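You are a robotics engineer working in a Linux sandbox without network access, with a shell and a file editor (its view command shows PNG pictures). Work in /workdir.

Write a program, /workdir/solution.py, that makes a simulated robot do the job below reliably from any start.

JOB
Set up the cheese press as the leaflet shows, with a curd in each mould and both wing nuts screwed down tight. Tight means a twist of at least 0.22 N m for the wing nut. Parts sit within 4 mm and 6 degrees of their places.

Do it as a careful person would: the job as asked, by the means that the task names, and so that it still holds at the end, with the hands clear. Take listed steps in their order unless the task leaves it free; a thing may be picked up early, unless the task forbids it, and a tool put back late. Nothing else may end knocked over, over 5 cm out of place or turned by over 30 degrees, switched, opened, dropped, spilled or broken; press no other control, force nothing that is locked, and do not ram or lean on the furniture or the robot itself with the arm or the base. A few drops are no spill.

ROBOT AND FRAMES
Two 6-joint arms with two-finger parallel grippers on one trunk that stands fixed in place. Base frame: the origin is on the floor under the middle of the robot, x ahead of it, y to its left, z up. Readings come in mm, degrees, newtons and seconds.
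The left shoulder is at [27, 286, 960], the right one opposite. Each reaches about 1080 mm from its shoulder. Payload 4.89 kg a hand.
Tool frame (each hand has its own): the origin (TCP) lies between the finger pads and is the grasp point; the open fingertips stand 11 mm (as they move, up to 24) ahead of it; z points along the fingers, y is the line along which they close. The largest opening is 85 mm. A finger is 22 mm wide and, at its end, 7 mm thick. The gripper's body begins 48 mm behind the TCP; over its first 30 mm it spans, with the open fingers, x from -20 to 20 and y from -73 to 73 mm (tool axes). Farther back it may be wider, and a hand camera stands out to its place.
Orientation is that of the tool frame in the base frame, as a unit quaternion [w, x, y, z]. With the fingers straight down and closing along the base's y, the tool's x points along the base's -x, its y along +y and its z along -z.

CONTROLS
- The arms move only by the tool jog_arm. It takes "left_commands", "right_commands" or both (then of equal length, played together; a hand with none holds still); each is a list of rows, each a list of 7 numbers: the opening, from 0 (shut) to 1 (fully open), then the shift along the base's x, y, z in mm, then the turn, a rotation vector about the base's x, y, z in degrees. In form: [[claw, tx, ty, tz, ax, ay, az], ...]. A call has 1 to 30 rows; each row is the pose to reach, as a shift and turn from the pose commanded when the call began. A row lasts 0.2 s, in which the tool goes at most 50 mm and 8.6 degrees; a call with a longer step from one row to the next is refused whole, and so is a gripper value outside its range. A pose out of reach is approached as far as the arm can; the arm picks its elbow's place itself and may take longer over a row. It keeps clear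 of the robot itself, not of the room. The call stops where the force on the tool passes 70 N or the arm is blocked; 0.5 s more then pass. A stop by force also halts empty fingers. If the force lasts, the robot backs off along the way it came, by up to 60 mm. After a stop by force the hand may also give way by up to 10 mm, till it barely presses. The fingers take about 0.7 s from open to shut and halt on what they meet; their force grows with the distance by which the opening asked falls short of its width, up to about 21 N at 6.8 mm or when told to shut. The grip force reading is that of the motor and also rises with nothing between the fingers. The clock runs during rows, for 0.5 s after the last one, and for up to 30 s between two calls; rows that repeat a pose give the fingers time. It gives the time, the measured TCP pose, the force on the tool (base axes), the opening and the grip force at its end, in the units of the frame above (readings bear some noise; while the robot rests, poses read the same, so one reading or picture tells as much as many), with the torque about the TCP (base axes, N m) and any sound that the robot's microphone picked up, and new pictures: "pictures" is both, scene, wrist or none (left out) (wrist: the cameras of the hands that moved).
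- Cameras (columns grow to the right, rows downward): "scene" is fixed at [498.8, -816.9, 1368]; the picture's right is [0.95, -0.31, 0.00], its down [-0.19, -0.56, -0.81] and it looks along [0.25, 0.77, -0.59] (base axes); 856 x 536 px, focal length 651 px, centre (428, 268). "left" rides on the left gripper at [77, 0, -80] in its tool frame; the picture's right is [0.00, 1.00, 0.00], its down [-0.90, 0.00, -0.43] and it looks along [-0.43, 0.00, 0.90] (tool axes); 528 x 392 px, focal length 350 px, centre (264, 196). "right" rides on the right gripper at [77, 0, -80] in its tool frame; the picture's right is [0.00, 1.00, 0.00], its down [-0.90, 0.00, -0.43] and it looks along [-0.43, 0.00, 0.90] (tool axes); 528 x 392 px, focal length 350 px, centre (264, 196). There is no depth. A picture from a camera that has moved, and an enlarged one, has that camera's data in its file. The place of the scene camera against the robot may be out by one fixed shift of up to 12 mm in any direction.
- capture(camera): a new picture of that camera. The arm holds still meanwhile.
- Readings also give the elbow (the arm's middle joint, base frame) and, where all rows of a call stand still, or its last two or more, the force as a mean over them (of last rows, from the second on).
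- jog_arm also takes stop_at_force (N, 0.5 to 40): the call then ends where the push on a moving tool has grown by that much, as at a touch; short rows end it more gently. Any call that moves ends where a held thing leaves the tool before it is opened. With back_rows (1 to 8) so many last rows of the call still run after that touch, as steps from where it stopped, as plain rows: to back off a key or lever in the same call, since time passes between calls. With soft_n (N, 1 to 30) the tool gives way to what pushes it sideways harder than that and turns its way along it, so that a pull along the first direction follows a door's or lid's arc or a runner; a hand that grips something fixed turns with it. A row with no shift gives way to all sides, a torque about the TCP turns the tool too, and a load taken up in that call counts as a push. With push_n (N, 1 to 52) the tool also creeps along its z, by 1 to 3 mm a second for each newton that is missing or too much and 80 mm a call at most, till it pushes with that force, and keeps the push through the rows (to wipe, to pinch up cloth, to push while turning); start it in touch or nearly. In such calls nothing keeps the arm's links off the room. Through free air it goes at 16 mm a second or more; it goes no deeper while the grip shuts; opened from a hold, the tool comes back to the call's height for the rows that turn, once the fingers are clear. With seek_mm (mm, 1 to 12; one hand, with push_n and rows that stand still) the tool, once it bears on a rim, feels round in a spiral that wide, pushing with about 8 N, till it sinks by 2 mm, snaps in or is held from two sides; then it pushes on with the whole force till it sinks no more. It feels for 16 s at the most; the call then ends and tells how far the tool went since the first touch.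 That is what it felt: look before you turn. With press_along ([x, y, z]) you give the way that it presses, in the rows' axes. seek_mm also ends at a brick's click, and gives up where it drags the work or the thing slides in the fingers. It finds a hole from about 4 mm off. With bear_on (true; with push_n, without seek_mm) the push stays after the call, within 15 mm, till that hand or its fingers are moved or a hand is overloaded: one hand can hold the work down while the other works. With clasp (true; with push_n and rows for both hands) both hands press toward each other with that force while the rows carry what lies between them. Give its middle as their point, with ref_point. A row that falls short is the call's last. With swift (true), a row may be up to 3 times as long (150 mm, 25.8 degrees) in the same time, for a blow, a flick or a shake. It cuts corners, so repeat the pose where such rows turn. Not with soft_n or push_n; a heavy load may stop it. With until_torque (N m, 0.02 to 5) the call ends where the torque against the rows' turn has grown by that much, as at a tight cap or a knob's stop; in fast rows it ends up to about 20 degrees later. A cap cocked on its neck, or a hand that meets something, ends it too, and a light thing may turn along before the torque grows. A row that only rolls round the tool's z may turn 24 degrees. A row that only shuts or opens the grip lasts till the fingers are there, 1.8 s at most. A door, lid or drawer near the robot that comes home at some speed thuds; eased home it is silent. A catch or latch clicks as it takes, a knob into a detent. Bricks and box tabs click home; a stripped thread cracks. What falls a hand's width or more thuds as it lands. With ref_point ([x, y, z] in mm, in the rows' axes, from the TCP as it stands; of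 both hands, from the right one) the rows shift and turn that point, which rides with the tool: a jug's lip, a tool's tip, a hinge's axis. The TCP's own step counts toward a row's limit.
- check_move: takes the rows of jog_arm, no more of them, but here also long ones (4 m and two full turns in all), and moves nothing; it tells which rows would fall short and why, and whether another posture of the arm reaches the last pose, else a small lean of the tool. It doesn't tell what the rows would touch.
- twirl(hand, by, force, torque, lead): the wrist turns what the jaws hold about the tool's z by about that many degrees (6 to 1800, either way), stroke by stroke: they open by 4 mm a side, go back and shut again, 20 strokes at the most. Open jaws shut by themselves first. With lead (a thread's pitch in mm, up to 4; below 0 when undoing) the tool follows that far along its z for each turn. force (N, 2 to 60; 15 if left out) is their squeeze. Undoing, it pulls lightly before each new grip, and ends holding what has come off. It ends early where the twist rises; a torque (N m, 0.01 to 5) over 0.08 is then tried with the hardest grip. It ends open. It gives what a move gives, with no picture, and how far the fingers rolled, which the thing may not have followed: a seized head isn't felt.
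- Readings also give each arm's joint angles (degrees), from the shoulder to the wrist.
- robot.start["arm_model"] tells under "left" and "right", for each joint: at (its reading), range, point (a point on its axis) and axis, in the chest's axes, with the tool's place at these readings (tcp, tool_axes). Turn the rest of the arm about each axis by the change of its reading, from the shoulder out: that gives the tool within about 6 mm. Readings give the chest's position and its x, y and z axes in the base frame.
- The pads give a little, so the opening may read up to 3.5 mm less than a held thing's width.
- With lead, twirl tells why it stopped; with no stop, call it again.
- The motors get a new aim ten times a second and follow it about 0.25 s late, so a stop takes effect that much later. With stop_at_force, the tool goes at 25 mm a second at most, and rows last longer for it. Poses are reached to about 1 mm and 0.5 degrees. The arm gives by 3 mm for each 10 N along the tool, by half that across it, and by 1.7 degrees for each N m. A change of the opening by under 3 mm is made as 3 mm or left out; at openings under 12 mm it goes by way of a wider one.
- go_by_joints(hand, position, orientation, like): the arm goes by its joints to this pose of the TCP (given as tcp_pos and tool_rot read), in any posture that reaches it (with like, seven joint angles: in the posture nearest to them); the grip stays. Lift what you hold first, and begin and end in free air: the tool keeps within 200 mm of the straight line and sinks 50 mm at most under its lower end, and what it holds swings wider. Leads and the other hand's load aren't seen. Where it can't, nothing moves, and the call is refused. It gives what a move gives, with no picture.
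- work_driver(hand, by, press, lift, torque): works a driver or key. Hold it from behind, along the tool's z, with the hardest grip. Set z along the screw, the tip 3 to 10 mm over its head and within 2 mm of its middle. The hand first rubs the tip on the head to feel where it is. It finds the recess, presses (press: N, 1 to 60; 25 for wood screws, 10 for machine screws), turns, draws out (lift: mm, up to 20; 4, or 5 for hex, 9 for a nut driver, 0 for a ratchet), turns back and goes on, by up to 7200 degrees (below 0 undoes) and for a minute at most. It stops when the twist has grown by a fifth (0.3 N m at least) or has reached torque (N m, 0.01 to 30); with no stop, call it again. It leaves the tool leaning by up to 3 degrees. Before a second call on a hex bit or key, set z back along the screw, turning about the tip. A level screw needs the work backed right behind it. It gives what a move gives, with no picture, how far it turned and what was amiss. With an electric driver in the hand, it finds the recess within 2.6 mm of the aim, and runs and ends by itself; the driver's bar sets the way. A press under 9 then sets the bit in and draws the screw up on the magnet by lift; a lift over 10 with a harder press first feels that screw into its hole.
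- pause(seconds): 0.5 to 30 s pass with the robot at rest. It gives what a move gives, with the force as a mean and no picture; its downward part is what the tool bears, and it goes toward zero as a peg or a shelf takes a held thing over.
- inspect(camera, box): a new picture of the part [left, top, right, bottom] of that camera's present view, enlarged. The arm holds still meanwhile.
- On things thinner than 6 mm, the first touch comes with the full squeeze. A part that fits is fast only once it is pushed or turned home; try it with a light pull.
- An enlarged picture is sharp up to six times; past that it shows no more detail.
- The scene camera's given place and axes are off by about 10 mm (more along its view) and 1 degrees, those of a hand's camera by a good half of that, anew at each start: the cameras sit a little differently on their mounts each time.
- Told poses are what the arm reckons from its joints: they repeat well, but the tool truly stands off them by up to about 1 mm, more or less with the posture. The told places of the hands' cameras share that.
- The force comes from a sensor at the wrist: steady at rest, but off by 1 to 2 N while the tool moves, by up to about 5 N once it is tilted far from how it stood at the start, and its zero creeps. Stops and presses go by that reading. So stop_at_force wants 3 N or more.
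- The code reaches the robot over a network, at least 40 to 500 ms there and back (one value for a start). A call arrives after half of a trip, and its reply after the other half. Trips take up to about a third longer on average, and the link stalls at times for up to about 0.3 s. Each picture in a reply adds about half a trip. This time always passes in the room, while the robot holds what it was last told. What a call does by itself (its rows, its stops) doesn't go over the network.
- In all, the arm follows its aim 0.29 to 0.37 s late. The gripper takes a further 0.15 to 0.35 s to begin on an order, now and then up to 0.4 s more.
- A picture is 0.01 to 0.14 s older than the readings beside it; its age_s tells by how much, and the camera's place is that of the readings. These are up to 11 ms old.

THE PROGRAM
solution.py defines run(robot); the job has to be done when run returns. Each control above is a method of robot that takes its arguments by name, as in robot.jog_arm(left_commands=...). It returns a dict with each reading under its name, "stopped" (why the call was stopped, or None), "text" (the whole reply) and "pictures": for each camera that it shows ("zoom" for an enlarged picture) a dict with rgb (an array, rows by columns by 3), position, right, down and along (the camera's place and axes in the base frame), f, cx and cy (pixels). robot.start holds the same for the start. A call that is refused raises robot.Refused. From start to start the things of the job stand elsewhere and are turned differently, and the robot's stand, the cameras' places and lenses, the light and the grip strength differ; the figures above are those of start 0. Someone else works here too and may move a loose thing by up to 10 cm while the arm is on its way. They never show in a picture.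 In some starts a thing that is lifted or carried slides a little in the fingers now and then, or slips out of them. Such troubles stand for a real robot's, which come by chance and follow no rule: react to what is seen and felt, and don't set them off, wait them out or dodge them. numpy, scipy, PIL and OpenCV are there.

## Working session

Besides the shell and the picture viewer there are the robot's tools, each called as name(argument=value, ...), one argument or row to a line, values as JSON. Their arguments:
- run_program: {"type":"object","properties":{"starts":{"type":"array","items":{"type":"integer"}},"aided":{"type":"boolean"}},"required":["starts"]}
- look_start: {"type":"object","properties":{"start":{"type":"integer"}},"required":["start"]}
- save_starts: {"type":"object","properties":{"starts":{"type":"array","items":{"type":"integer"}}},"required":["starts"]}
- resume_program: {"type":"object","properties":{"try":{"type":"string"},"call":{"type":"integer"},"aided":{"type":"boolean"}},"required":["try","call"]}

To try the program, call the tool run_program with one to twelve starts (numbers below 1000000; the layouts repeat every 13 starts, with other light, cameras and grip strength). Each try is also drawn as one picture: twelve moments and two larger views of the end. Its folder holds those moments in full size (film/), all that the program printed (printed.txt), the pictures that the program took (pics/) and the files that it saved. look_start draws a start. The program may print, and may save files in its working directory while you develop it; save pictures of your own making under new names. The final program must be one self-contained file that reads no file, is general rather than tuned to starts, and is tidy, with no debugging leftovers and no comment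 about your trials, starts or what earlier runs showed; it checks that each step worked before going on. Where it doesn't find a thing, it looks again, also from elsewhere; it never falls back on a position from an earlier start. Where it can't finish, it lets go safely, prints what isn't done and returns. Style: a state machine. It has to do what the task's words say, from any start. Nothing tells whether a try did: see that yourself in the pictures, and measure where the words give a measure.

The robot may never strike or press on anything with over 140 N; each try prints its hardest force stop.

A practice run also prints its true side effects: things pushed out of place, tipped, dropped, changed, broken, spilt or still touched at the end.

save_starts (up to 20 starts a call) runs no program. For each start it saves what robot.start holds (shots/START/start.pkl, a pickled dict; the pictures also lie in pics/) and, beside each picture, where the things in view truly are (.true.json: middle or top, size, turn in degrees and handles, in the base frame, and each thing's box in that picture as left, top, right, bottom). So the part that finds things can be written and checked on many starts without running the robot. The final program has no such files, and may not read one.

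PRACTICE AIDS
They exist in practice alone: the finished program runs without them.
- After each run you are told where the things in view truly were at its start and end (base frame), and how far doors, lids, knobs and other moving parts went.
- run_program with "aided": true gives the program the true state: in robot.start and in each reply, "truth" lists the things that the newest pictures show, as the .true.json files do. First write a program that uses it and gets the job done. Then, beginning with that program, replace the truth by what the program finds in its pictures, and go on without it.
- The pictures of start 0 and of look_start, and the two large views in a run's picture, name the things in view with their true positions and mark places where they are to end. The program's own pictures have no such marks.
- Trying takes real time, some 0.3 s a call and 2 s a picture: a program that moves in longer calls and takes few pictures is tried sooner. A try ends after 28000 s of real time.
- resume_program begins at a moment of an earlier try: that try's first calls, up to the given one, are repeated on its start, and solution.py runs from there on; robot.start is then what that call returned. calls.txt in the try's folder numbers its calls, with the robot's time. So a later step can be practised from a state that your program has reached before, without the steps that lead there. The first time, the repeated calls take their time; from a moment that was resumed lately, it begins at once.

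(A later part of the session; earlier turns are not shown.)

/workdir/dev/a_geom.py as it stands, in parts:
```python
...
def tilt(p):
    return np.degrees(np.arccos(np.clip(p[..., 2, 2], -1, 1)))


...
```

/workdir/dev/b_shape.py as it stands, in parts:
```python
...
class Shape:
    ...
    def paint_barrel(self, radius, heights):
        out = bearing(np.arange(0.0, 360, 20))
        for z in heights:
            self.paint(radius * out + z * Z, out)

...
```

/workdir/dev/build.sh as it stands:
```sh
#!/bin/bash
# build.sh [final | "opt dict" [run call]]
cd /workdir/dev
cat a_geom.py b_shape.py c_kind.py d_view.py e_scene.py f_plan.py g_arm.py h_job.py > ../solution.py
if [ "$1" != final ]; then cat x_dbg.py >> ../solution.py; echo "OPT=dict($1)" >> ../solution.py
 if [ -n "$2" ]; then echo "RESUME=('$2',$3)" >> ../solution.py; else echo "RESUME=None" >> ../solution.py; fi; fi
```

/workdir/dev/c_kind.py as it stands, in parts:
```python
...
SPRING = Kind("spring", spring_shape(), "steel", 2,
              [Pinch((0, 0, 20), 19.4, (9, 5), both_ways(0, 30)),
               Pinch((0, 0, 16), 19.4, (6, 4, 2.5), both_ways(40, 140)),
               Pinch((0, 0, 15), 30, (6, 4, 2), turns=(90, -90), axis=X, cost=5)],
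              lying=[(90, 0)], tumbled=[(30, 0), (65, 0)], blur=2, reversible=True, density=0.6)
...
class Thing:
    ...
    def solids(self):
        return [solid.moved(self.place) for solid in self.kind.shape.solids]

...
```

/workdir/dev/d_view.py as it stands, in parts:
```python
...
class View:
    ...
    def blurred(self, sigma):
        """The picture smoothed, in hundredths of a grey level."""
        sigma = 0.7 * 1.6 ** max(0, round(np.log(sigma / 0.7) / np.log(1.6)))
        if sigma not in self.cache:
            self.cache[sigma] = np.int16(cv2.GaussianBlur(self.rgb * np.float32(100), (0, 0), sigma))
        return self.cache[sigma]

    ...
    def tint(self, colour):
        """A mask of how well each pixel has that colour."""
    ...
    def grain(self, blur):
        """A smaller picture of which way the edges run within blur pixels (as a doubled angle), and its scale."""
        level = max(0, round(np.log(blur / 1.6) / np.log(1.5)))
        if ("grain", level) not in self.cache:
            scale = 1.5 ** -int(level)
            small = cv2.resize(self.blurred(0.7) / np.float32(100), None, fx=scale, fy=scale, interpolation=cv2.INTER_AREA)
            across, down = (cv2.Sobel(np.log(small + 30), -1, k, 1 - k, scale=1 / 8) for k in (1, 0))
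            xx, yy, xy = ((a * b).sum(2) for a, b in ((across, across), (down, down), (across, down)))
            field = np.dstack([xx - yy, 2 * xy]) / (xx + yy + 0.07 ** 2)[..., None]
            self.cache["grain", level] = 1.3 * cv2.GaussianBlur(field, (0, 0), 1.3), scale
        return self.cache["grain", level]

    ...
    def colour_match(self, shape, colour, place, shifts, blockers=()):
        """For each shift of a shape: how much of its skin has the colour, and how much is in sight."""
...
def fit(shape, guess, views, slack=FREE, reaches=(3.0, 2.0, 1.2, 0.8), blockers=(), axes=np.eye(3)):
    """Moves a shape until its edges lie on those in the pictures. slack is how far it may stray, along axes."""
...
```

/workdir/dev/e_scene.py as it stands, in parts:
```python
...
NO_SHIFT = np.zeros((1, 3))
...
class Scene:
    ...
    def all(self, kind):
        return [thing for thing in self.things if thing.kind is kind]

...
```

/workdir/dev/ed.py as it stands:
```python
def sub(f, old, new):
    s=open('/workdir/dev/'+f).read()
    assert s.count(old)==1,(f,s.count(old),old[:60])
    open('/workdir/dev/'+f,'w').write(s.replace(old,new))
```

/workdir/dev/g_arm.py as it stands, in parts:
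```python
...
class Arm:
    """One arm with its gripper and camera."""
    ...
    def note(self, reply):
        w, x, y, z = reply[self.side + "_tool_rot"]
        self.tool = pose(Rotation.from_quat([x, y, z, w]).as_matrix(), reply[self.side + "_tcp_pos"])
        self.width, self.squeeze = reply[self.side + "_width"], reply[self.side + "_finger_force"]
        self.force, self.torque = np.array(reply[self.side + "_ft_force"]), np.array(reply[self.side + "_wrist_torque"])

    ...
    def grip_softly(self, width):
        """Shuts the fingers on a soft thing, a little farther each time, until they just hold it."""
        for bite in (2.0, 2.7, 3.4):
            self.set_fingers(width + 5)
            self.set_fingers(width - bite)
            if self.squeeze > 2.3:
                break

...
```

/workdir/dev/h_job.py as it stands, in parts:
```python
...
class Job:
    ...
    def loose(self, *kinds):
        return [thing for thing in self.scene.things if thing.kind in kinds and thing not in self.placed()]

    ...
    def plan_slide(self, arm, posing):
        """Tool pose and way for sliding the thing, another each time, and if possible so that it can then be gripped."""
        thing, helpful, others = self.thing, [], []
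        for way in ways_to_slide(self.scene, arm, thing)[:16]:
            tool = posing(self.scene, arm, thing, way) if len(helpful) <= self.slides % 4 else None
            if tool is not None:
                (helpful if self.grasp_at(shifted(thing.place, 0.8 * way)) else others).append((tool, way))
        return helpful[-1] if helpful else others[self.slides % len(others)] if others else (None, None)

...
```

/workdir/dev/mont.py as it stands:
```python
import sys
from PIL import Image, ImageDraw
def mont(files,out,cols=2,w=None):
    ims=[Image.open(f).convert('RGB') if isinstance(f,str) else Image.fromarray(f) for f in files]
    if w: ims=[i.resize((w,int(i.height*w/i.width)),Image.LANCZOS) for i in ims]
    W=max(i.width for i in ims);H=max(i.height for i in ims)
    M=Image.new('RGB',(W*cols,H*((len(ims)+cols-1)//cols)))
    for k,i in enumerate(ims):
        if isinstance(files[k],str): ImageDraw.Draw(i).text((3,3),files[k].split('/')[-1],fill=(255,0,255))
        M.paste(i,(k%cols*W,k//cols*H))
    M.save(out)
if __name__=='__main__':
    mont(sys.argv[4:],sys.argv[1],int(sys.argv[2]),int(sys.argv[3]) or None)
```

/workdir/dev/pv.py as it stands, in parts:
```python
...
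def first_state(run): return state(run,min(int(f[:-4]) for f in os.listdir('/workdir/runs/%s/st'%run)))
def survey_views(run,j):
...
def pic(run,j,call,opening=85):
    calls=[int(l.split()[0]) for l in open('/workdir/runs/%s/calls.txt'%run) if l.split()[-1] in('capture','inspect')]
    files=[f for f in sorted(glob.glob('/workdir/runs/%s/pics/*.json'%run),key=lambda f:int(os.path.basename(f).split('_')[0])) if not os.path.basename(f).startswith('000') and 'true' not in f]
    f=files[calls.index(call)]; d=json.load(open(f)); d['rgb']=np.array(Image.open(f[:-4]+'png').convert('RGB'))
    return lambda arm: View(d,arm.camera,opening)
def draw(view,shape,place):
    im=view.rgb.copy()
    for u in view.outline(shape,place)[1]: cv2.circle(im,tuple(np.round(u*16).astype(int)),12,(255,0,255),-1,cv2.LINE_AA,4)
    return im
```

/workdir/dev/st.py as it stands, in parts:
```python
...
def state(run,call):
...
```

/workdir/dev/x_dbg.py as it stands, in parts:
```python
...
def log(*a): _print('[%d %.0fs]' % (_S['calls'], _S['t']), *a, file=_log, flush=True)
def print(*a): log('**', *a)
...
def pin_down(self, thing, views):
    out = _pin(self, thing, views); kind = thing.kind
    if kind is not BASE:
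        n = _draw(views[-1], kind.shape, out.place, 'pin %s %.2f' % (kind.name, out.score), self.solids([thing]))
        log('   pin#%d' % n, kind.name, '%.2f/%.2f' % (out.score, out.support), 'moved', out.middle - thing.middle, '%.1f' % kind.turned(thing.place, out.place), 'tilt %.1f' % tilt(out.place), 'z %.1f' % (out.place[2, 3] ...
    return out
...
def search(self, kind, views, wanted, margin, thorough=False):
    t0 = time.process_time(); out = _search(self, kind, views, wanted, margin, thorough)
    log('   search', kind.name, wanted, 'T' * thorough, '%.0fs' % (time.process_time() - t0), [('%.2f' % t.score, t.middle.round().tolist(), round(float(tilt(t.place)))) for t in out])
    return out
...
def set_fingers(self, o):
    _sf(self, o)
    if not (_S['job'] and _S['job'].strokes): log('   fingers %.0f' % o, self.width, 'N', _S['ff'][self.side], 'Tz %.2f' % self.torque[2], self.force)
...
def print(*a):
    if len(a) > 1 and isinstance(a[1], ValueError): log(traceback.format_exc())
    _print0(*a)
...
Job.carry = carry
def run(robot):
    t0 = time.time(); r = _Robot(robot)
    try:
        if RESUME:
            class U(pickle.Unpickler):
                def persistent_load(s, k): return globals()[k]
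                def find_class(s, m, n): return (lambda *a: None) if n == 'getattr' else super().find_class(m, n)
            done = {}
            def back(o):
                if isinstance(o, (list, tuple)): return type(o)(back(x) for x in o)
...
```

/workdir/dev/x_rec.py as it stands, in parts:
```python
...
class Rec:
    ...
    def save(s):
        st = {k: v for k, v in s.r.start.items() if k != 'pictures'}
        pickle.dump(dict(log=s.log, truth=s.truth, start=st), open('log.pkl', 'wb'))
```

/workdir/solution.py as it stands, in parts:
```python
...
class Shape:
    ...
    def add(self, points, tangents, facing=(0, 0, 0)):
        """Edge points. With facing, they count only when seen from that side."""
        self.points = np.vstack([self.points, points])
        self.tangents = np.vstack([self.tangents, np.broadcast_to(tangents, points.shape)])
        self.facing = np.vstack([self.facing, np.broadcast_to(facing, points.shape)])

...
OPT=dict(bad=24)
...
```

```bash
cd /workdir/dev; ls ../runs/037_start63/st | tr '\n' ' '; sed -n '312,318p;383,387p' ../runs/037_start63/calls.txt; cat > t16.py <<'E'
exec(open('/workdir/dev/pv.py').read())
run='037_start63'; j=state(run,313); th=j.loose(SPRING)[0]; arm=j.arms[1]; ims=[]
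for calls in ((315,317),(384,386)):
    vs=[pic(run,j,c)(arm) for c in calls]
    r=j.scene.pin_down(th,vs); print(r.score,r.support,r.middle,tilt(r.place))
    for v in vs:
        q=fit(SPRING.shape,r.place,[v],(0.01,)*6,(0.6,),j.scene.solids([th]))
        print('  ',q.support,q.count,len(SPRING.shape.points), v.colour_match(SPRING.shape,'steel',r.place,NO_SHIFT,j.scene.solids([th])).ravel(), v.camera.gain)
        ims.append(cv2.resize(draw(v,SPRING.shape,r.place),(400,300))); ims.append(cv2.resize(np.dstack([v.tint('steel')]*3),(400,300)))
Image.fromarray(np.vstack([np.hstack(ims[:4]),np.hstack(ims[4:])])).save('/tmp/m.png')
E
OMP_NUM_THREADS=1 python3 t16.py; grep -n "def spring_shape" -A14 b_shape.py; sed -n 215,262p d_view.py
```

```text
118.pkl 140.pkl 159.pkl 178.pkl 204.pkl 249.pkl 268.pkl 313.pkl 324.pkl 335.pkl 34.pkl 346.pkl 382.pkl 393.pkl 404.pkl 421.pkl 440.pkl 466.pkl 482.pkl 502.pkl 519.pkl 534.pkl 553.pkl 59.pkl 78.pkl 98.pkl 312 682.2 s jog_arm
313 682.4 s capture
314 702.6 s jog_arm
315 702.8 s inspect
316 707.2 s jog_arm
317 707.4 s inspect
318 708.8 s jog_arm
383 844.7 s jog_arm
384 844.9 s inspect
385 849.5 s jog_arm
386 849.6 s inspect
387 851.1 s jog_arm
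0.284533645493443 0.5724445792553644 [ 700.8 -234.   751.1] 89.5953881055657
   0.5821804207845648 92 104 [ 5.9 32. ] [1. 1. 1.]
   0.5625995002413211 95 104 [ 3.7 32. ] [1. 1. 1.]
0.3314792498398334 0.40951348760086714 [ 707.6 -229.1  750.6] 91.71137839167078
   0.39391488025936366 92 104 [12.3 32. ] [1. 1. 1.]
   0.42602477294600394 93 104 [13.3 32. ] [1. 1. 1.]
252:def spring_shape():
253-    s = Shape(2)
254-    s.barrel(9.6, 1.5, 28.5)
255-    s.ring(9.6, 1.5)
256-    s.ring(9.6, 28.5)
257-    s.ring(6.9, 28.7, facing=Z)
258-    s.ring(6.9, 1.3, facing=-Z)
259-    s.paint_barrel(8.5, (5, 12, 18, 25))
260-    s.paint_disc(8, 29, Z)
261-    return s
262-
263-
264-def bar_shape(width, thickness):
265-    s = Shape(4)
266-    s.slab(216, width, 0, thickness)
    step = np.zeros(rows.shape[1])
    for width in (1.5, 1.0, 0.7, 0.5):
        w = weights * np.maximum(1 - ((offsets - rows @ step) / (width * reach)) ** 2, 0) ** 2
        step = np.linalg.solve((rows.T * w) @ rows + stiffness, (rows.T * w) @ offsets + pull)
    return step


class Fit:
    """A fitted pose, the share of its edge points that were found, and how many were looked for."""

    def __init__(self, place, support=0.0, count=0):
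        self.place, self.support, self.count = place, support, count


FREE = (20, 20, 20, 20, 20, 20)


def fit(shape, guess, views, slack=FREE, reaches=(3.0, 2.0, 1.2, 0.8), blockers=(), axes=np.eye(3)):
    """Moves a shape until its edges lie on those in the pictures. slack is how far it may stray, along axes."""
    frame = np.kron(np.eye(2), axes)
    stiffness = frame @ np.diag(1 / np.square(np.array(slack, float))) @ frame.T
    place, result = guess, Fit(guess)
    middle = shape.points.mean(0)
    for reach in reaches:
        about = apply(place, middle)
        found = [m for m in (view.measure(shape, place, reach, blockers) for view in views) if m]
        if not found:
            return Fit(place)
        rows = np.vstack([motion_rows(m[0], m[1], about) for m in found])
        offsets, strength = (np.concatenate([m[k] for m in found]) for k in (2, 3))
        window, pixel = (np.concatenate([np.full(len(m[2]), m[k]) for m in found]) for k in (4, 5))
        strayed = np.r_[about - apply(guess, middle), turn_vector(place[:3, :3] @ guess[:3, :3].T)]
        weights = strength / (0.6 + pixel + 0.3 * reach) ** 2
        step = robust_step(rows, offsets, weights, window, stiffness, -stiffness @ strayed)
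        place = nudge(place, step, about)
        near = np.exp(-((offsets - rows @ step) / (0.5 + 0.6 * pixel)) ** 2)
        result = Fit(place, float(np.mean(strength * near)), len(offsets))
    return result


def calibrate_on_fingers(camera, views):
    """Finds how the camera is shifted on its mount from where the open fingers show."""
    camera.fix, camera.stretch = np.eye(4), 0.0
    shifts = grid(np.arange(-21, 22, 1.5), np.arange(-21, 22, 1.5), np.arange(-35, 36, 2.5))
    scores = sum(view.edge_match(PADS, view.tool, -shifts @ view.told[:3, :3].T, 0.8, False)[0] for view in views)
    fits = []
    for _ in range(8):
        shift = shifts[np.argmax(scores)]
```

View /tmp/m.png

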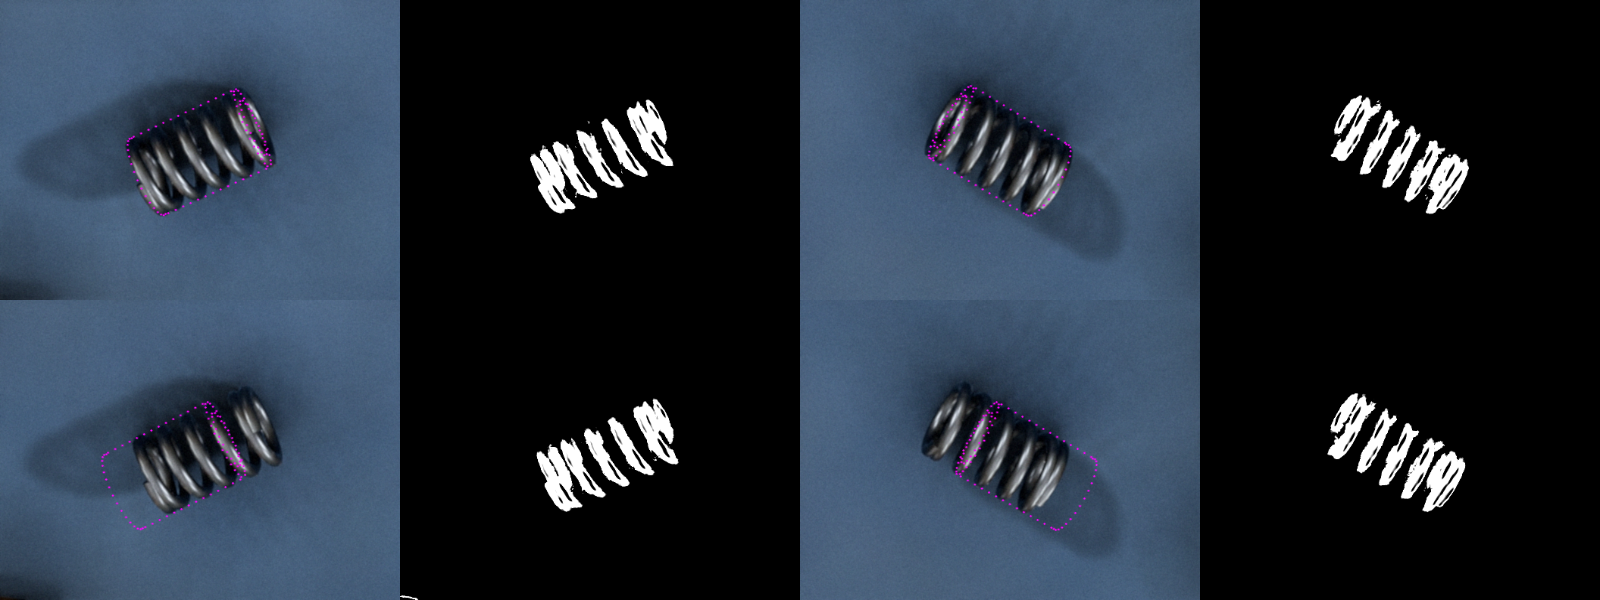

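```bash
cd /workdir/dev; cat > t17.py <<'E'
exec(open('/workdir/dev/pv.py').read())
for run in sorted(glob.glob('/workdir/runs/03[247]_*')):
    run=os.path.basename(run)
    j=first_state(run); vs=survey_views(run,j); old=j.scene.all(SPRING)
    j.scene.things=[t for t in j.scene.things if t.kind is not SPRING]
    t0=time.time(); new=j.scene.search(SPRING,vs,3,130)
    print(run, '%.1fs'%(time.time()-t0), ['%.2f d%.1f t%.0f'%(t.score,min([np.linalg.norm(t.middle-o.middle) for o in old] or [-1]),tilt(t.place)) for t in new], flush=True)
E
OMP_NUM_THREADS=1 python3 t17.py > /tmp/old17.txt; python3 - <<'E'
import sys; sys.path.insert(0,'/workdir/dev')
from ed import sub
sub('b_shape.py','s.paint_barrel(8.5, (5, 12, 18, 25))','s.paint_barrel(8.5, np.linspace(2.5, 27.5, 8))')
E
OMP_NUM_THREADS=1 python3 t17.py > /tmp/new17.txt; paste /tmp/old17.txt <(cut -d' ' -f2- /tmp/new17.txt) | tr -d "'"; OMP_NUM_THREADS=1 python3 t16.py
```

```text
032_start29 2.2s [0.77 d0.0 t0, 0.70 d0.0 t0, 0.43 d6.7 t92]	2.3s [0.77 d0.0 t0, 0.70 d0.0 t0, 0.43 d6.7 t92]
032_start41 3.2s [0.71 d0.0 t0, 0.70 d0.0 t0]	3.3s [0.71 d0.0 t0, 0.70 d0.0 t0]
032_start44 2.7s [0.77 d0.0 t0, 0.75 d0.0 t0]	2.7s [0.77 d0.0 t0, 0.75 d0.0 t0]
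032_start45 3.7s [0.76 d0.0 t0, 0.74 d0.0 t0]	3.9s [0.76 d0.0 t0, 0.74 d0.0 t0]
032_start46 2.8s [0.75 d0.0 t0, 0.69 d0.0 t0]	2.8s [0.75 d0.0 t0, 0.69 d0.0 t0]
032_start48 3.3s [0.67 d0.0 t0, 0.64 d0.0 t91]	3.2s [0.67 d0.0 t0, 0.63 d0.1 t91]
034_start47 2.8s [0.75 d0.0 t0, 0.66 d0.0 t87]	2.7s [0.75 d0.0 t0, 0.65 d0.0 t87]
034_start49 2.7s [0.77 d0.0 t0, 0.74 d0.0 t0]	2.8s [0.77 d0.0 t0, 0.74 d0.0 t0]
034_start50 2.7s [0.75 d0.0 t0, 0.73 d0.0 t0]	2.6s [0.75 d0.0 t0, 0.73 d0.0 t0]
034_start51 1.9s [0.77 d0.0 t0, 0.69 d0.1 t0]	1.8s [0.77 d0.0 t0, 0.69 d0.1 t0]
034_start52 2.9s [0.74 d0.0 t0, 0.67 d0.0 t0]	2.7s [0.74 d0.0 t0, 0.67 d0.0 t0]
034_start53 2.8s [0.72 d0.0 t0, 0.72 d0.0 t0]	2.8s [0.72 d0.0 t0, 0.72 d0.0 t0]
034_start54 3.0s [0.78 d0.0 t0, 0.72 d0.0 t0]	3.1s [0.78 d0.0 t0, 0.72 d0.0 t0]
034_start55 2.5s [0.74 d0.0 t0, 0.63 d0.0 t0]	2.6s [0.74 d0.0 t0, 0.63 d0.0 t0]
034_start56 2.9s [0.77 d0.0 t0, 0.68 d0.0 t88, 0.44 d304.2 t80]	2.9s [0.77 d0.0 t0, 0.68 d0.0 t88, 0.44 d304.2 t80]
034_start57 3.0s [0.76 d0.0 t0, 0.72 d0.0 t0]	3.0s [0.76 d0.0 t0, 0.72 d0.0 t0]
037_start60 2.8s [0.72 d0.0 t0, 0.65 d0.0 t88]	2.8s [0.72 d0.0 t0, 0.65 d0.0 t88]
037_start61 3.0s [0.64 d0.0 t90, 0.63 d0.0 t0]	3.0s [0.63 d0.0 t0, 0.63 d0.0 t90]
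037_start62 2.7s [0.78 d0.0 t0, 0.73 d0.0 t0]	2.6s [0.78 d0.0 t0, 0.73 d0.0 t0]
037_start63 2.7s [0.69 d0.0 t0, 0.69 d0.0 t0]	2.7s [0.69 d0.0 t0, 0.69 d0.0 t0]
037_start64 2.2s [0.76 d0.0 t0, 0.73 d0.0 t0]	2.1s [0.76 d0.0 t0, 0.73 d0.0 t0]
037_start65 2.9s [0.75 d0.0 t0, 0.64 d0.0 t0]	3.0s [0.75 d0.0 t0, 0.64 d0.0 t0]
037_start66 2.4s [0.77 d0.0 t0, 0.76 d0.0 t0]	2.4s [0.77 d0.0 t0, 0.76 d0.0 t0, 0.42 d231.2 t80]
037_start67 3.1s [0.73 d0.0 t0, 0.73 d0.0 t0]	3.2s [0.73 d0.0 t0, 0.73 d0.0 t0]
037_start68 2.5s [0.75 d0.0 t0, 0.65 d0.3 t0]	2.5s [0.75 d0.0 t0, 0.65 d0.3 t0]
037_start69 3.4s [0.74 d0.0 t0, 0.64 d0.0 t88]	3.5s [0.74 d0.0 t0, 0.64 d0.0 t88]
0.48353180779131594 0.5724445792553644 [ 700.8 -234.   751.1] 89.5953881055657
   0.5821804207845648 92 104 [30.1 64. ] [1. 1. 1.]
   0.5625995002413211 95 104 [25.2 64. ] [1. 1. 1.]
0.49196187431853067 0.573276966416649 [ 700.9 -234.2  750.8] 89.50567810841504
   0.5769889262642407 92 104 [30.1 64. ] [1. 1. 1.]
   0.571252065175077 94 104 [26.9 64. ] [1. 1. 1.]
```

```bash
cd /workdir/dev; python3 - <<'E'
import sys; sys.path.insert(0,'/workdir/dev')
from ed import sub
sub('g_arm.py','''            self.set_fingers(width - bite)
''','''            self.set_fingers(width - bite)
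            self.note(self.robot.pause(seconds=0.5))
''')
sub('x_dbg.py','''def run(robot):
''','''_gs = Arm.grip_softly
def grip_softly(self, width):
    if OPT.get('hard'): self.set_fingers(0); self.robot.pause(seconds=3)
    else: _gs(self, width); log('   soft', self.width, self.squeeze)
Arm.grip_softly = grip_softly
def run(robot):
''')
E
./build.sh "hard=1,stop=139" 037_start60 120
```

```text
(no output)
```

resume_program(
  try="037_start60",
  call=120,
  aided=true,
)

```text
start 60: the program ran to its end; ended at 330 s after 20 calls; force stops 0; side effects: none; picture: runs/038_start60/film.png
truly, at the start (base frame, mm): cheese press base middle [821.0, -1.0, 839.0], turned 3.0 degrees; whey pan middle [900.0, 202.0, 750.0], turned -90.0 degrees; cheese mould middle [651.0, 40.0, 771.0], turned -136.0 degrees; fresh curd middle [785.0, 131.0, 766.0], turned 92.0 degrees; press follower middle [733.0, 341.0, 761.0], turned -124.0 degrees; press spring middle [967.0, -324.0, 740.0], turned -89.0 degrees; cheese mould middle [671.0, 129.0, 771.0], turned 53.0 degrees; fresh curd middle [655.0, 215.0, 766.0], turned -43.0 degrees; press follower middle [912.0, 318.0, 761.0], turned 151.0 degrees; press spring middle [762.0, -293.0, 757.0], turned -55.0 degrees; wooden press bar middle [812.0, -272.0, 758.0], turned -90.0 degrees; red top bar middle [892.0, -272.0, 757.0], turned -90.0 degrees; wing nut middle [684.0, -348.0, 751.0], turned -31.0 degrees; wing nut middle [670.0, -272.0, 751.0], turned -82.0 degrees; blue work board middle [794.0, -17.0, 740.0], turned -90.0 degrees
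truly, at the end (base frame, mm): cheese press base middle [745.0, -77.0, 839.0], turned 58.0 degrees; whey pan middle [745.0, -77.0, 778.0], turned -122.0 degrees; cheese mould middle [728.0, -104.0, 803.0], turned -78.0 degrees; fresh curd middle [727.0, -104.0, 798.0], turned 90.0 degrees; press follower middle [733.0, 341.0, 761.0], turned -124.0 degrees; press spring middle [967.0, -324.0, 740.0], turned -89.0 degrees; cheese mould middle [761.0, -50.0, 803.0], turned 52.0 degrees; fresh curd middle [655.0, 215.0, 766.0], turned -43.0 degrees; press spring middle [762.0, -293.0, 757.0], turned -55.0 degrees; wooden press bar middle [812.0, -272.0, 758.0], turned -90.0 degrees; red top bar middle [892.0, -272.0, 757.0], turned -90.0 degrees; wing nut middle [682.0, -346.0, 751.0], turned -31.0 degrees; wing nut middle [670.0, -268.0, 751.0], turned -82.0 degrees; blue work board middle [794.0, -17.0, 740.0], turned -90.0 degrees; cheese press leaflet middle [1101.0, 53.0, 863.0], turned -87.0 degrees
ution.py", line 1692, in zoom
    reply = self.robot.inspect(camera=self.side, box=[int(round(v)) for v in box])
  File "solution.py", line 2510, in f
    if _S['calls'] > OPT.get('stop', 1e9): raise KeyError('stop')
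                                           ^^^^^^^^^^^^^^^^^^^^^^
KeyError: 'stop'
```

```bash
cd /workdir/runs/038_start60; grep -v pin# log.txt | cut -c1-160; ls pics | tail; python3 ../../dev/mont.py /tmp/m.png 3 500 $(ls pics/*zoom.png | tail -6)
```

```text
[120 0s] LOCATE curd [784.2 131.3 766.2]
[124 295s]    fit#1 curd 0.75/0.76 moved [ 0.2 -0.2 -0.4] 0.5 tilt 0.5 z 0.3 ERR [-0.6  0.  -0.1] tilt 0
[124 295s] TAKE curd [784.5 131.1 765.9]
[124 295s]    grasp left lean 0 cost 0.0 [784.5 131.1 798.3] 42.0 56.0 0 release lean 0 [ 727.7 -103.6  856.5]
[126 300s]    fit#3 curd 0.77/0.79 moved [ 0.5  0.3 -0.2] 0.0 tilt 0.0 z 0.1 ERR [-0.   0.3 -0.3] tilt 0
[126 300s]    fit#4 curd 0.71/0.72 moved [0.3 0.2 0. ] 0.0 tilt 0.0 z 0.3 ERR [-0.2  0.2 -0.1] tilt 0
[127 304s]    feel left None [0.2 0.1 0.9]
[128 306s]    fingers 0 40.7 N 39.8 Tz 0.01 [-0.4  0.4  1.2]
[130 311s] CARRY curd [784.8 131.2 765.9]
[131 311s]    held#5 curd 0.74 [-0.2  0.1 -0.1] [ 0.1 -0.4  0. ] | 0.81 [-1.   0.1  0.9] [-0.1  0.2  0. ] ERR [0.1 0.7 0.3] tilt 0
[133 320s] FIT_IN curd [784.1 131.7 790.3]
[134 320s]    fit#6 base 0.72/0.78 moved [ 0.4 -0.4 -0. ] 0.1 tilt 0.0 z 0.0 ERR [ 0.   0.3 -0.4] tilt 0
[135 320s]    held#7 curd 0.77 [-0.1 -0.  -0.2] [-0.4 -0.1 -0. ] | 0.82 [-1.1  0.1  0.9] [-0.1  0.2  0. ] ERR [ 0.2  0.3 -0.4] tilt 1
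[135 320s]    fit#8 mould 0.79/0.86 moved [ 0.  -0.1  0. ] 0.0 tilt 0.0 z 32.0 ERR [ 0.2 -0.2 -0.7] tilt 0
[137 326s]    feel left None [0.3 0.6 0. ]
[138 327s]    fingers 56 56.2 N 0.1 Tz 0.02 [0.2 0.3 0.8]
[139 329s] CHECK_FITTED curd [ 728.2 -104.2  797.6]
[140 329s] Traceback (most recent call last):
  File "solution.py", line 2651, in run
    job.run()
    ~~~~~~~^^
  File "solution.py", line 1741, in run
    state = self.finish() if self.steps == MOST_STEPS else state()
                                                           ~~~~~^^
  File "solution.py", line 2597, in g
    return f(self, *a)
  File "solution.py", line 2308, in check_fitted
    view = self.arm.zoom(apply(thing.place, thing.kind.hull))
  File "solution.py", line 1692, in zoom
    reply = self.robot.inspect(camera=self.side, box=[int(round(v)) for v in box])
  File "solution.py", line 2510, in f
    if _S['calls'] > OPT.get('stop', 1e9): raise KeyError('stop')
                                           ^^^^^^^^^^^^^^^^^^^^^^
KeyError: 'stop'

155_zoom.json
155_zoom.png
161_zoom.json
161_zoom.png
164_left.json
164_left.png
165_zoom.json
165_zoom.png
171_zoom.json
171_zoom.png
```

View /tmp/m.png

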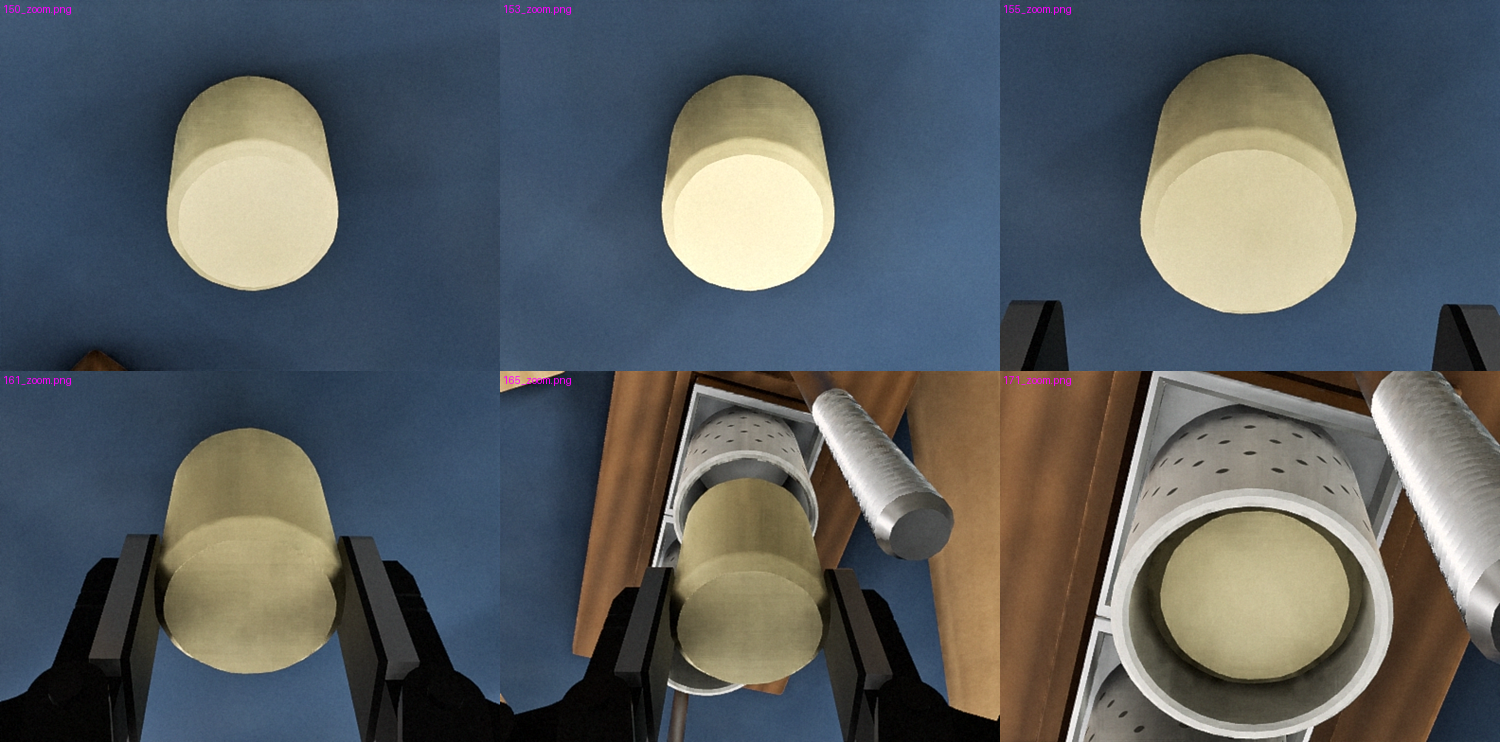

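```bash
cd /workdir/dev; ./build.sh final; cd ..; wc solution.py; awk 'length>120{print FILENAME": "FNR": "length}' solution.py; grep -n -E 'OPT|log\(|open\(|pickle|truth|TODO|start [0-9]|trial' solution.py; python3 -m pyflakes solution.py 2>&1 | head; python3 - <<'E'
import ast,re
src=open('/workdir/solution.py').read(); t=ast.parse(src)
names=set()
for n in ast.walk(t):
    if isinstance(n,(ast.FunctionDef,ast.ClassDef)): names.add(n.name)
for n in t.body:
    if isinstance(n,ast.Assign):
        for x in ast.walk(n.targets[0]):
            if isinstance(x,ast.Name): names.add(x.id)
print('unused:',[n for n in names if len(re.findall(r'\b'+n+r'\b',src))<2])
E
sed -n 1,180p solution.py; grep -n '#' solution.py | grep -v -e '-----'
```

```text
  2484  15393 126113 solution.py
solution.py: 769: 123
solution.py: 2067: 121
740:        sigma = 0.7 * 1.6 ** max(0, round(np.log(sigma / 0.7) / np.log(1.6)))
758:            values = np.log(red / green), np.log(green / blue), (red + green + blue) / 3
766:        level = max(0, round(np.log(blur / 1.6) / np.log(1.5)))
770:            across, down = (cv2.Sobel(np.log(small + 30), -1, k, 1 - k, scale=1 / 8) for k in (1, 0))
python3.13: No module named pyflakes
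unused: []
"""Sets up the cheese press: pan, moulds, curds, followers, wooden bar, springs, red bar and wing nuts.

The hand cameras find every thing by fitting the edges of its model to their pictures. A part is taken by a grasp that
is planned round its neighbours, stood up first if it lies, measured again in the fingers, lowered into its seat by
feel, and checked there. At last one hand holds the base down while the other screws the wing nuts tight. The class Job
is the state machine that does all this.
"""

import cv2
import numpy as np
from scipy import ndimage
from scipy.spatial import ConvexHull
from scipy.spatial.transform import Rotation

# ---------------------------------------------------------------- geometry
# Lengths are mm and angles degrees. A pose is a 4 x 4 matrix.

X, Y, Z = np.eye(3)
DOWN = np.diag([-1.0, 1.0, -1.0])


def unit(v):
    v = np.asarray(v, float)
    return v / np.maximum(np.linalg.norm(v, axis=-1, keepdims=True), 1e-9)


def grid(*axes):
    return np.stack(np.meshgrid(*axes, indexing="ij"), -1).reshape(-1, len(axes)).astype(float)


def turn(vector):
    """Rotation matrix (or matrices) of a rotation vector."""
    return Rotation.from_rotvec(np.array(vector, float), degrees=True).as_matrix()


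def turn_vector(matrix):
    return Rotation.from_matrix(matrix).as_rotvec(degrees=True)


def pose(rotation=np.eye(3), position=(0, 0, 0)):
    rotation, position = np.asarray(rotation, float), np.asarray(position, float)
    out = np.zeros(np.broadcast_shapes(rotation.shape[:-2], position.shape[:-1]) + (4, 4))
    out[..., :3, :3], out[..., :3, 3], out[..., 3, 3] = rotation, position, 1
    return out


def flat_pose(x, y, z, yaw=0.0):
    return pose(turn(yaw * Z), (x, y, z))


def inverse(p):
    back = np.swapaxes(p[..., :3, :3], -1, -2)
    return pose(back, -(back @ p[..., :3, 3:])[..., 0])


def apply(p, points):
    """Points (n x 3) carried by one pose or by each of several."""
    points = np.asarray(points, float)
    if points.ndim == 1:
        return p[..., :3, :3] @ points + p[..., :3, 3]
    return points @ np.swapaxes(p[..., :3, :3], -1, -2) + p[..., None, :3, 3]


def shifted(p, shift):
    return pose(p[..., :3, :3], p[..., :3, 3] + shift)


def turned_about(p, vector, point):
    r = turn(vector)
    return pose(r, point - r @ point) @ p


def shortest_turn(a, b):
    """Rotation vector that takes direction a to direction b."""
    axis = np.cross(a, b)
    angle = np.degrees(np.arctan2(np.linalg.norm(axis, axis=-1), np.sum(a * b, -1)))
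    return unit(axis) * angle[..., None]


def heading(v):
    return np.degrees(np.arctan2(v[..., 1], v[..., 0]))


def bearing(angle):
    a = np.radians(angle)
    return np.stack([np.cos(a), np.sin(a), np.zeros_like(a)], -1)


def wrap(angle, period=360.0):
    return (angle + period / 2) % period - period / 2


def tilt(p):
    return np.degrees(np.arccos(np.clip(p[..., 2, 2], -1, 1)))


def levelled(p, point):
    """The pose turned about a point until its z is upright."""
    return turned_about(p, shortest_turn(p[:3, 2], Z), point)


def apart(a, b):
    """Level distance between two poses."""
    return np.linalg.norm(a[..., :2, 3] - b[..., :2, 3], axis=-1)


def hand_pose(position, yaw=0.0, lean=(0, 0, 0)):
    """Tool pose with the fingers down, turned by yaw, then tipped by the rotation vector lean."""
    return pose(turn(lean) @ turn(np.multiply.outer(yaw, Z)) @ DOWN, position)


class Kinematics:
    """Closed-form inverse kinematics of one arm, elbow up and wrist forward."""

    def __init__(self, start, side):
        model = start["arm_model"][side]
        axes = np.array(start["chest axes"])
        points = np.array(model["point"]) @ axes + start["chest position"]
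        tcp = np.array(model["tcp"]) @ axes + start["chest position"]
        across = np.array(model["axis"][1]) @ axes
        forward = unit(np.array(model["axis"][5]) @ axes)
        in_plane = lambda v: np.linalg.norm(v - (v @ across) * across)
        self.root = points[0]
        self.upper, self.fore = in_plane(points[3] - points[1]), in_plane(points[4] - points[3])
        self.offset = (points[5] - self.root) @ across
        self.wrist = abs((points[6] - points[5]) @ forward)
        self.hand = np.linalg.norm(tcp - points[5] - ((tcp - points[5]) @ forward) * forward)

    def solve(self, tools):
        """Reach to spare (mm, below 0 where it fails), wrist roll, and points along the arm."""
        along = tools[..., :3, 2]
        wrist = tools[..., :3, 3] - self.hand * along - self.root
        radius = np.maximum(np.hypot(wrist[..., 0], wrist[..., 1]), abs(self.offset) + 1)
        out = bearing(heading(wrist) - np.degrees(np.arcsin(self.offset / radius)))
        across = np.cross(Z, out)
        pivot = unit(np.cross(along, across))
        bend = wrist - self.wrist * pivot
        knuckle = bend - self.offset * across
        span = np.linalg.norm(knuckle, axis=-1)
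        roll = np.degrees(np.arctan2(np.sum(tools[..., :3, 1] * pivot, -1), -np.sum(tools[..., :3, 0] * pivot, -1)))
        spare = np.minimum(self.upper + self.fore - span, span - 250)
        spare = np.minimum(spare, 300 * (0.88 - np.abs(np.sum(along * across, -1))))
        spare = np.minimum(spare, 3 * (165 - np.abs(roll)))
        line = unit(knuckle)
        near = np.clip((span ** 2 + self.upper ** 2 - self.fore ** 2) / (2 * span), 0, self.upper)[..., None]
        elbow = near * line + np.sqrt(self.upper ** 2 - near ** 2) * np.cross(line, across)
        links = [wrist, (wrist + bend) / 2, bend, (bend + knuckle) / 2, knuckle,
                 0.75 * knuckle + 0.25 * elbow, 0.5 * knuckle + 0.5 * elbow]
        return spare, roll, np.stack(links, -2) + self.root

    def spare(self, tools):
        return self.solve(tools)[0]

    def overreach(self, tools):
        """How far the poses lie beyond the stretched arm."""
        knuckle = self.solve(tools)[2][..., 4, :]
        return np.linalg.norm(knuckle - self.root, axis=-1) - self.upper - self.fore

    def lean_and_yaw(self, tool):
        """The arguments of hand_pose for a tool pose, the yaw unwrapped as the wrist has to turn."""
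        lean = shortest_turn(-Z, tool[:3, 2])
        yaw = heading(-(turn(-lean) @ tool[:3, 0]))
        roll = self.solve(tool)[1]
        straight = heading(tool[:3, 3] - self.root) - roll
        return lean, straight + wrap(yaw - straight)

    def between(self, a, b, step=40.0, angle=7.5):
        """Poses from a (left out) to b, the wrist turning the way that its range allows."""
        (lean_a, yaw_a), (lean_b, yaw_b) = self.lean_and_yaw(a), self.lean_and_yaw(b)
        tipping = np.linalg.norm(lean_b - lean_a)
        swing = np.hypot(1.1 * tipping, abs(yaw_b - yaw_a) + 0.35 * tipping)
        count = int(np.ceil(max(np.linalg.norm(b[:3, 3] - a[:3, 3]) / step, swing / angle, 1)))
        s = np.arange(1, count + 1)[:, None] / count
        return hand_pose(a[:3, 3] + s * (b[:3, 3] - a[:3, 3]), yaw_a + s[:, 0] * (yaw_b - yaw_a),
                         lean_a + s * (lean_b - lean_a))


# ---------------------------------------------------------------- shapes

class Solid:
16:# Lengths are mm and angles degrees. A pose is a 4 x 4 matrix.
644:# Bounds on ln(red / green), ln(green / blue) and brightness, after the colour cast is taken out.
1703:# Where a part that sticks on its way in is tried next: along and across the camera's view.
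```

```bash
cd /workdir/dev; python3 - <<'E'
import sys; sys.path.insert(0,'/workdir/dev')
from ed import sub
sub('d_view.py','''            small = cv2.resize(self.blurred(0.7) / np.float32(100), None, fx=scale, fy=scale, interpolation=cv2.INTER_AREA)
''','''            full = self.blurred(0.7) / np.float32(100)
            small = cv2.resize(full, None, fx=scale, fy=scale, interpolation=cv2.INTER_AREA)
''')
sub('h_job.py','''"""Tool pose and way for sliding the thing, another each time, and if possible so that it can then be gripped."""''','''"""Tool pose and way for sliding the thing, another each time; if possible, one that lets it be gripped."""''')
E
./build.sh final; cd ..; awk 'length>120' solution.py; python3 -c "import solution; print('ok')"; rm -rf __pycache__; mkdir -p dev/bak39; cp dev/[a-h]_*.py solution.py dev/bak39/; md5sum solution.py
```

```text
ok
77413f97128df4cc1c002d9c041d68a7  solution.py
```

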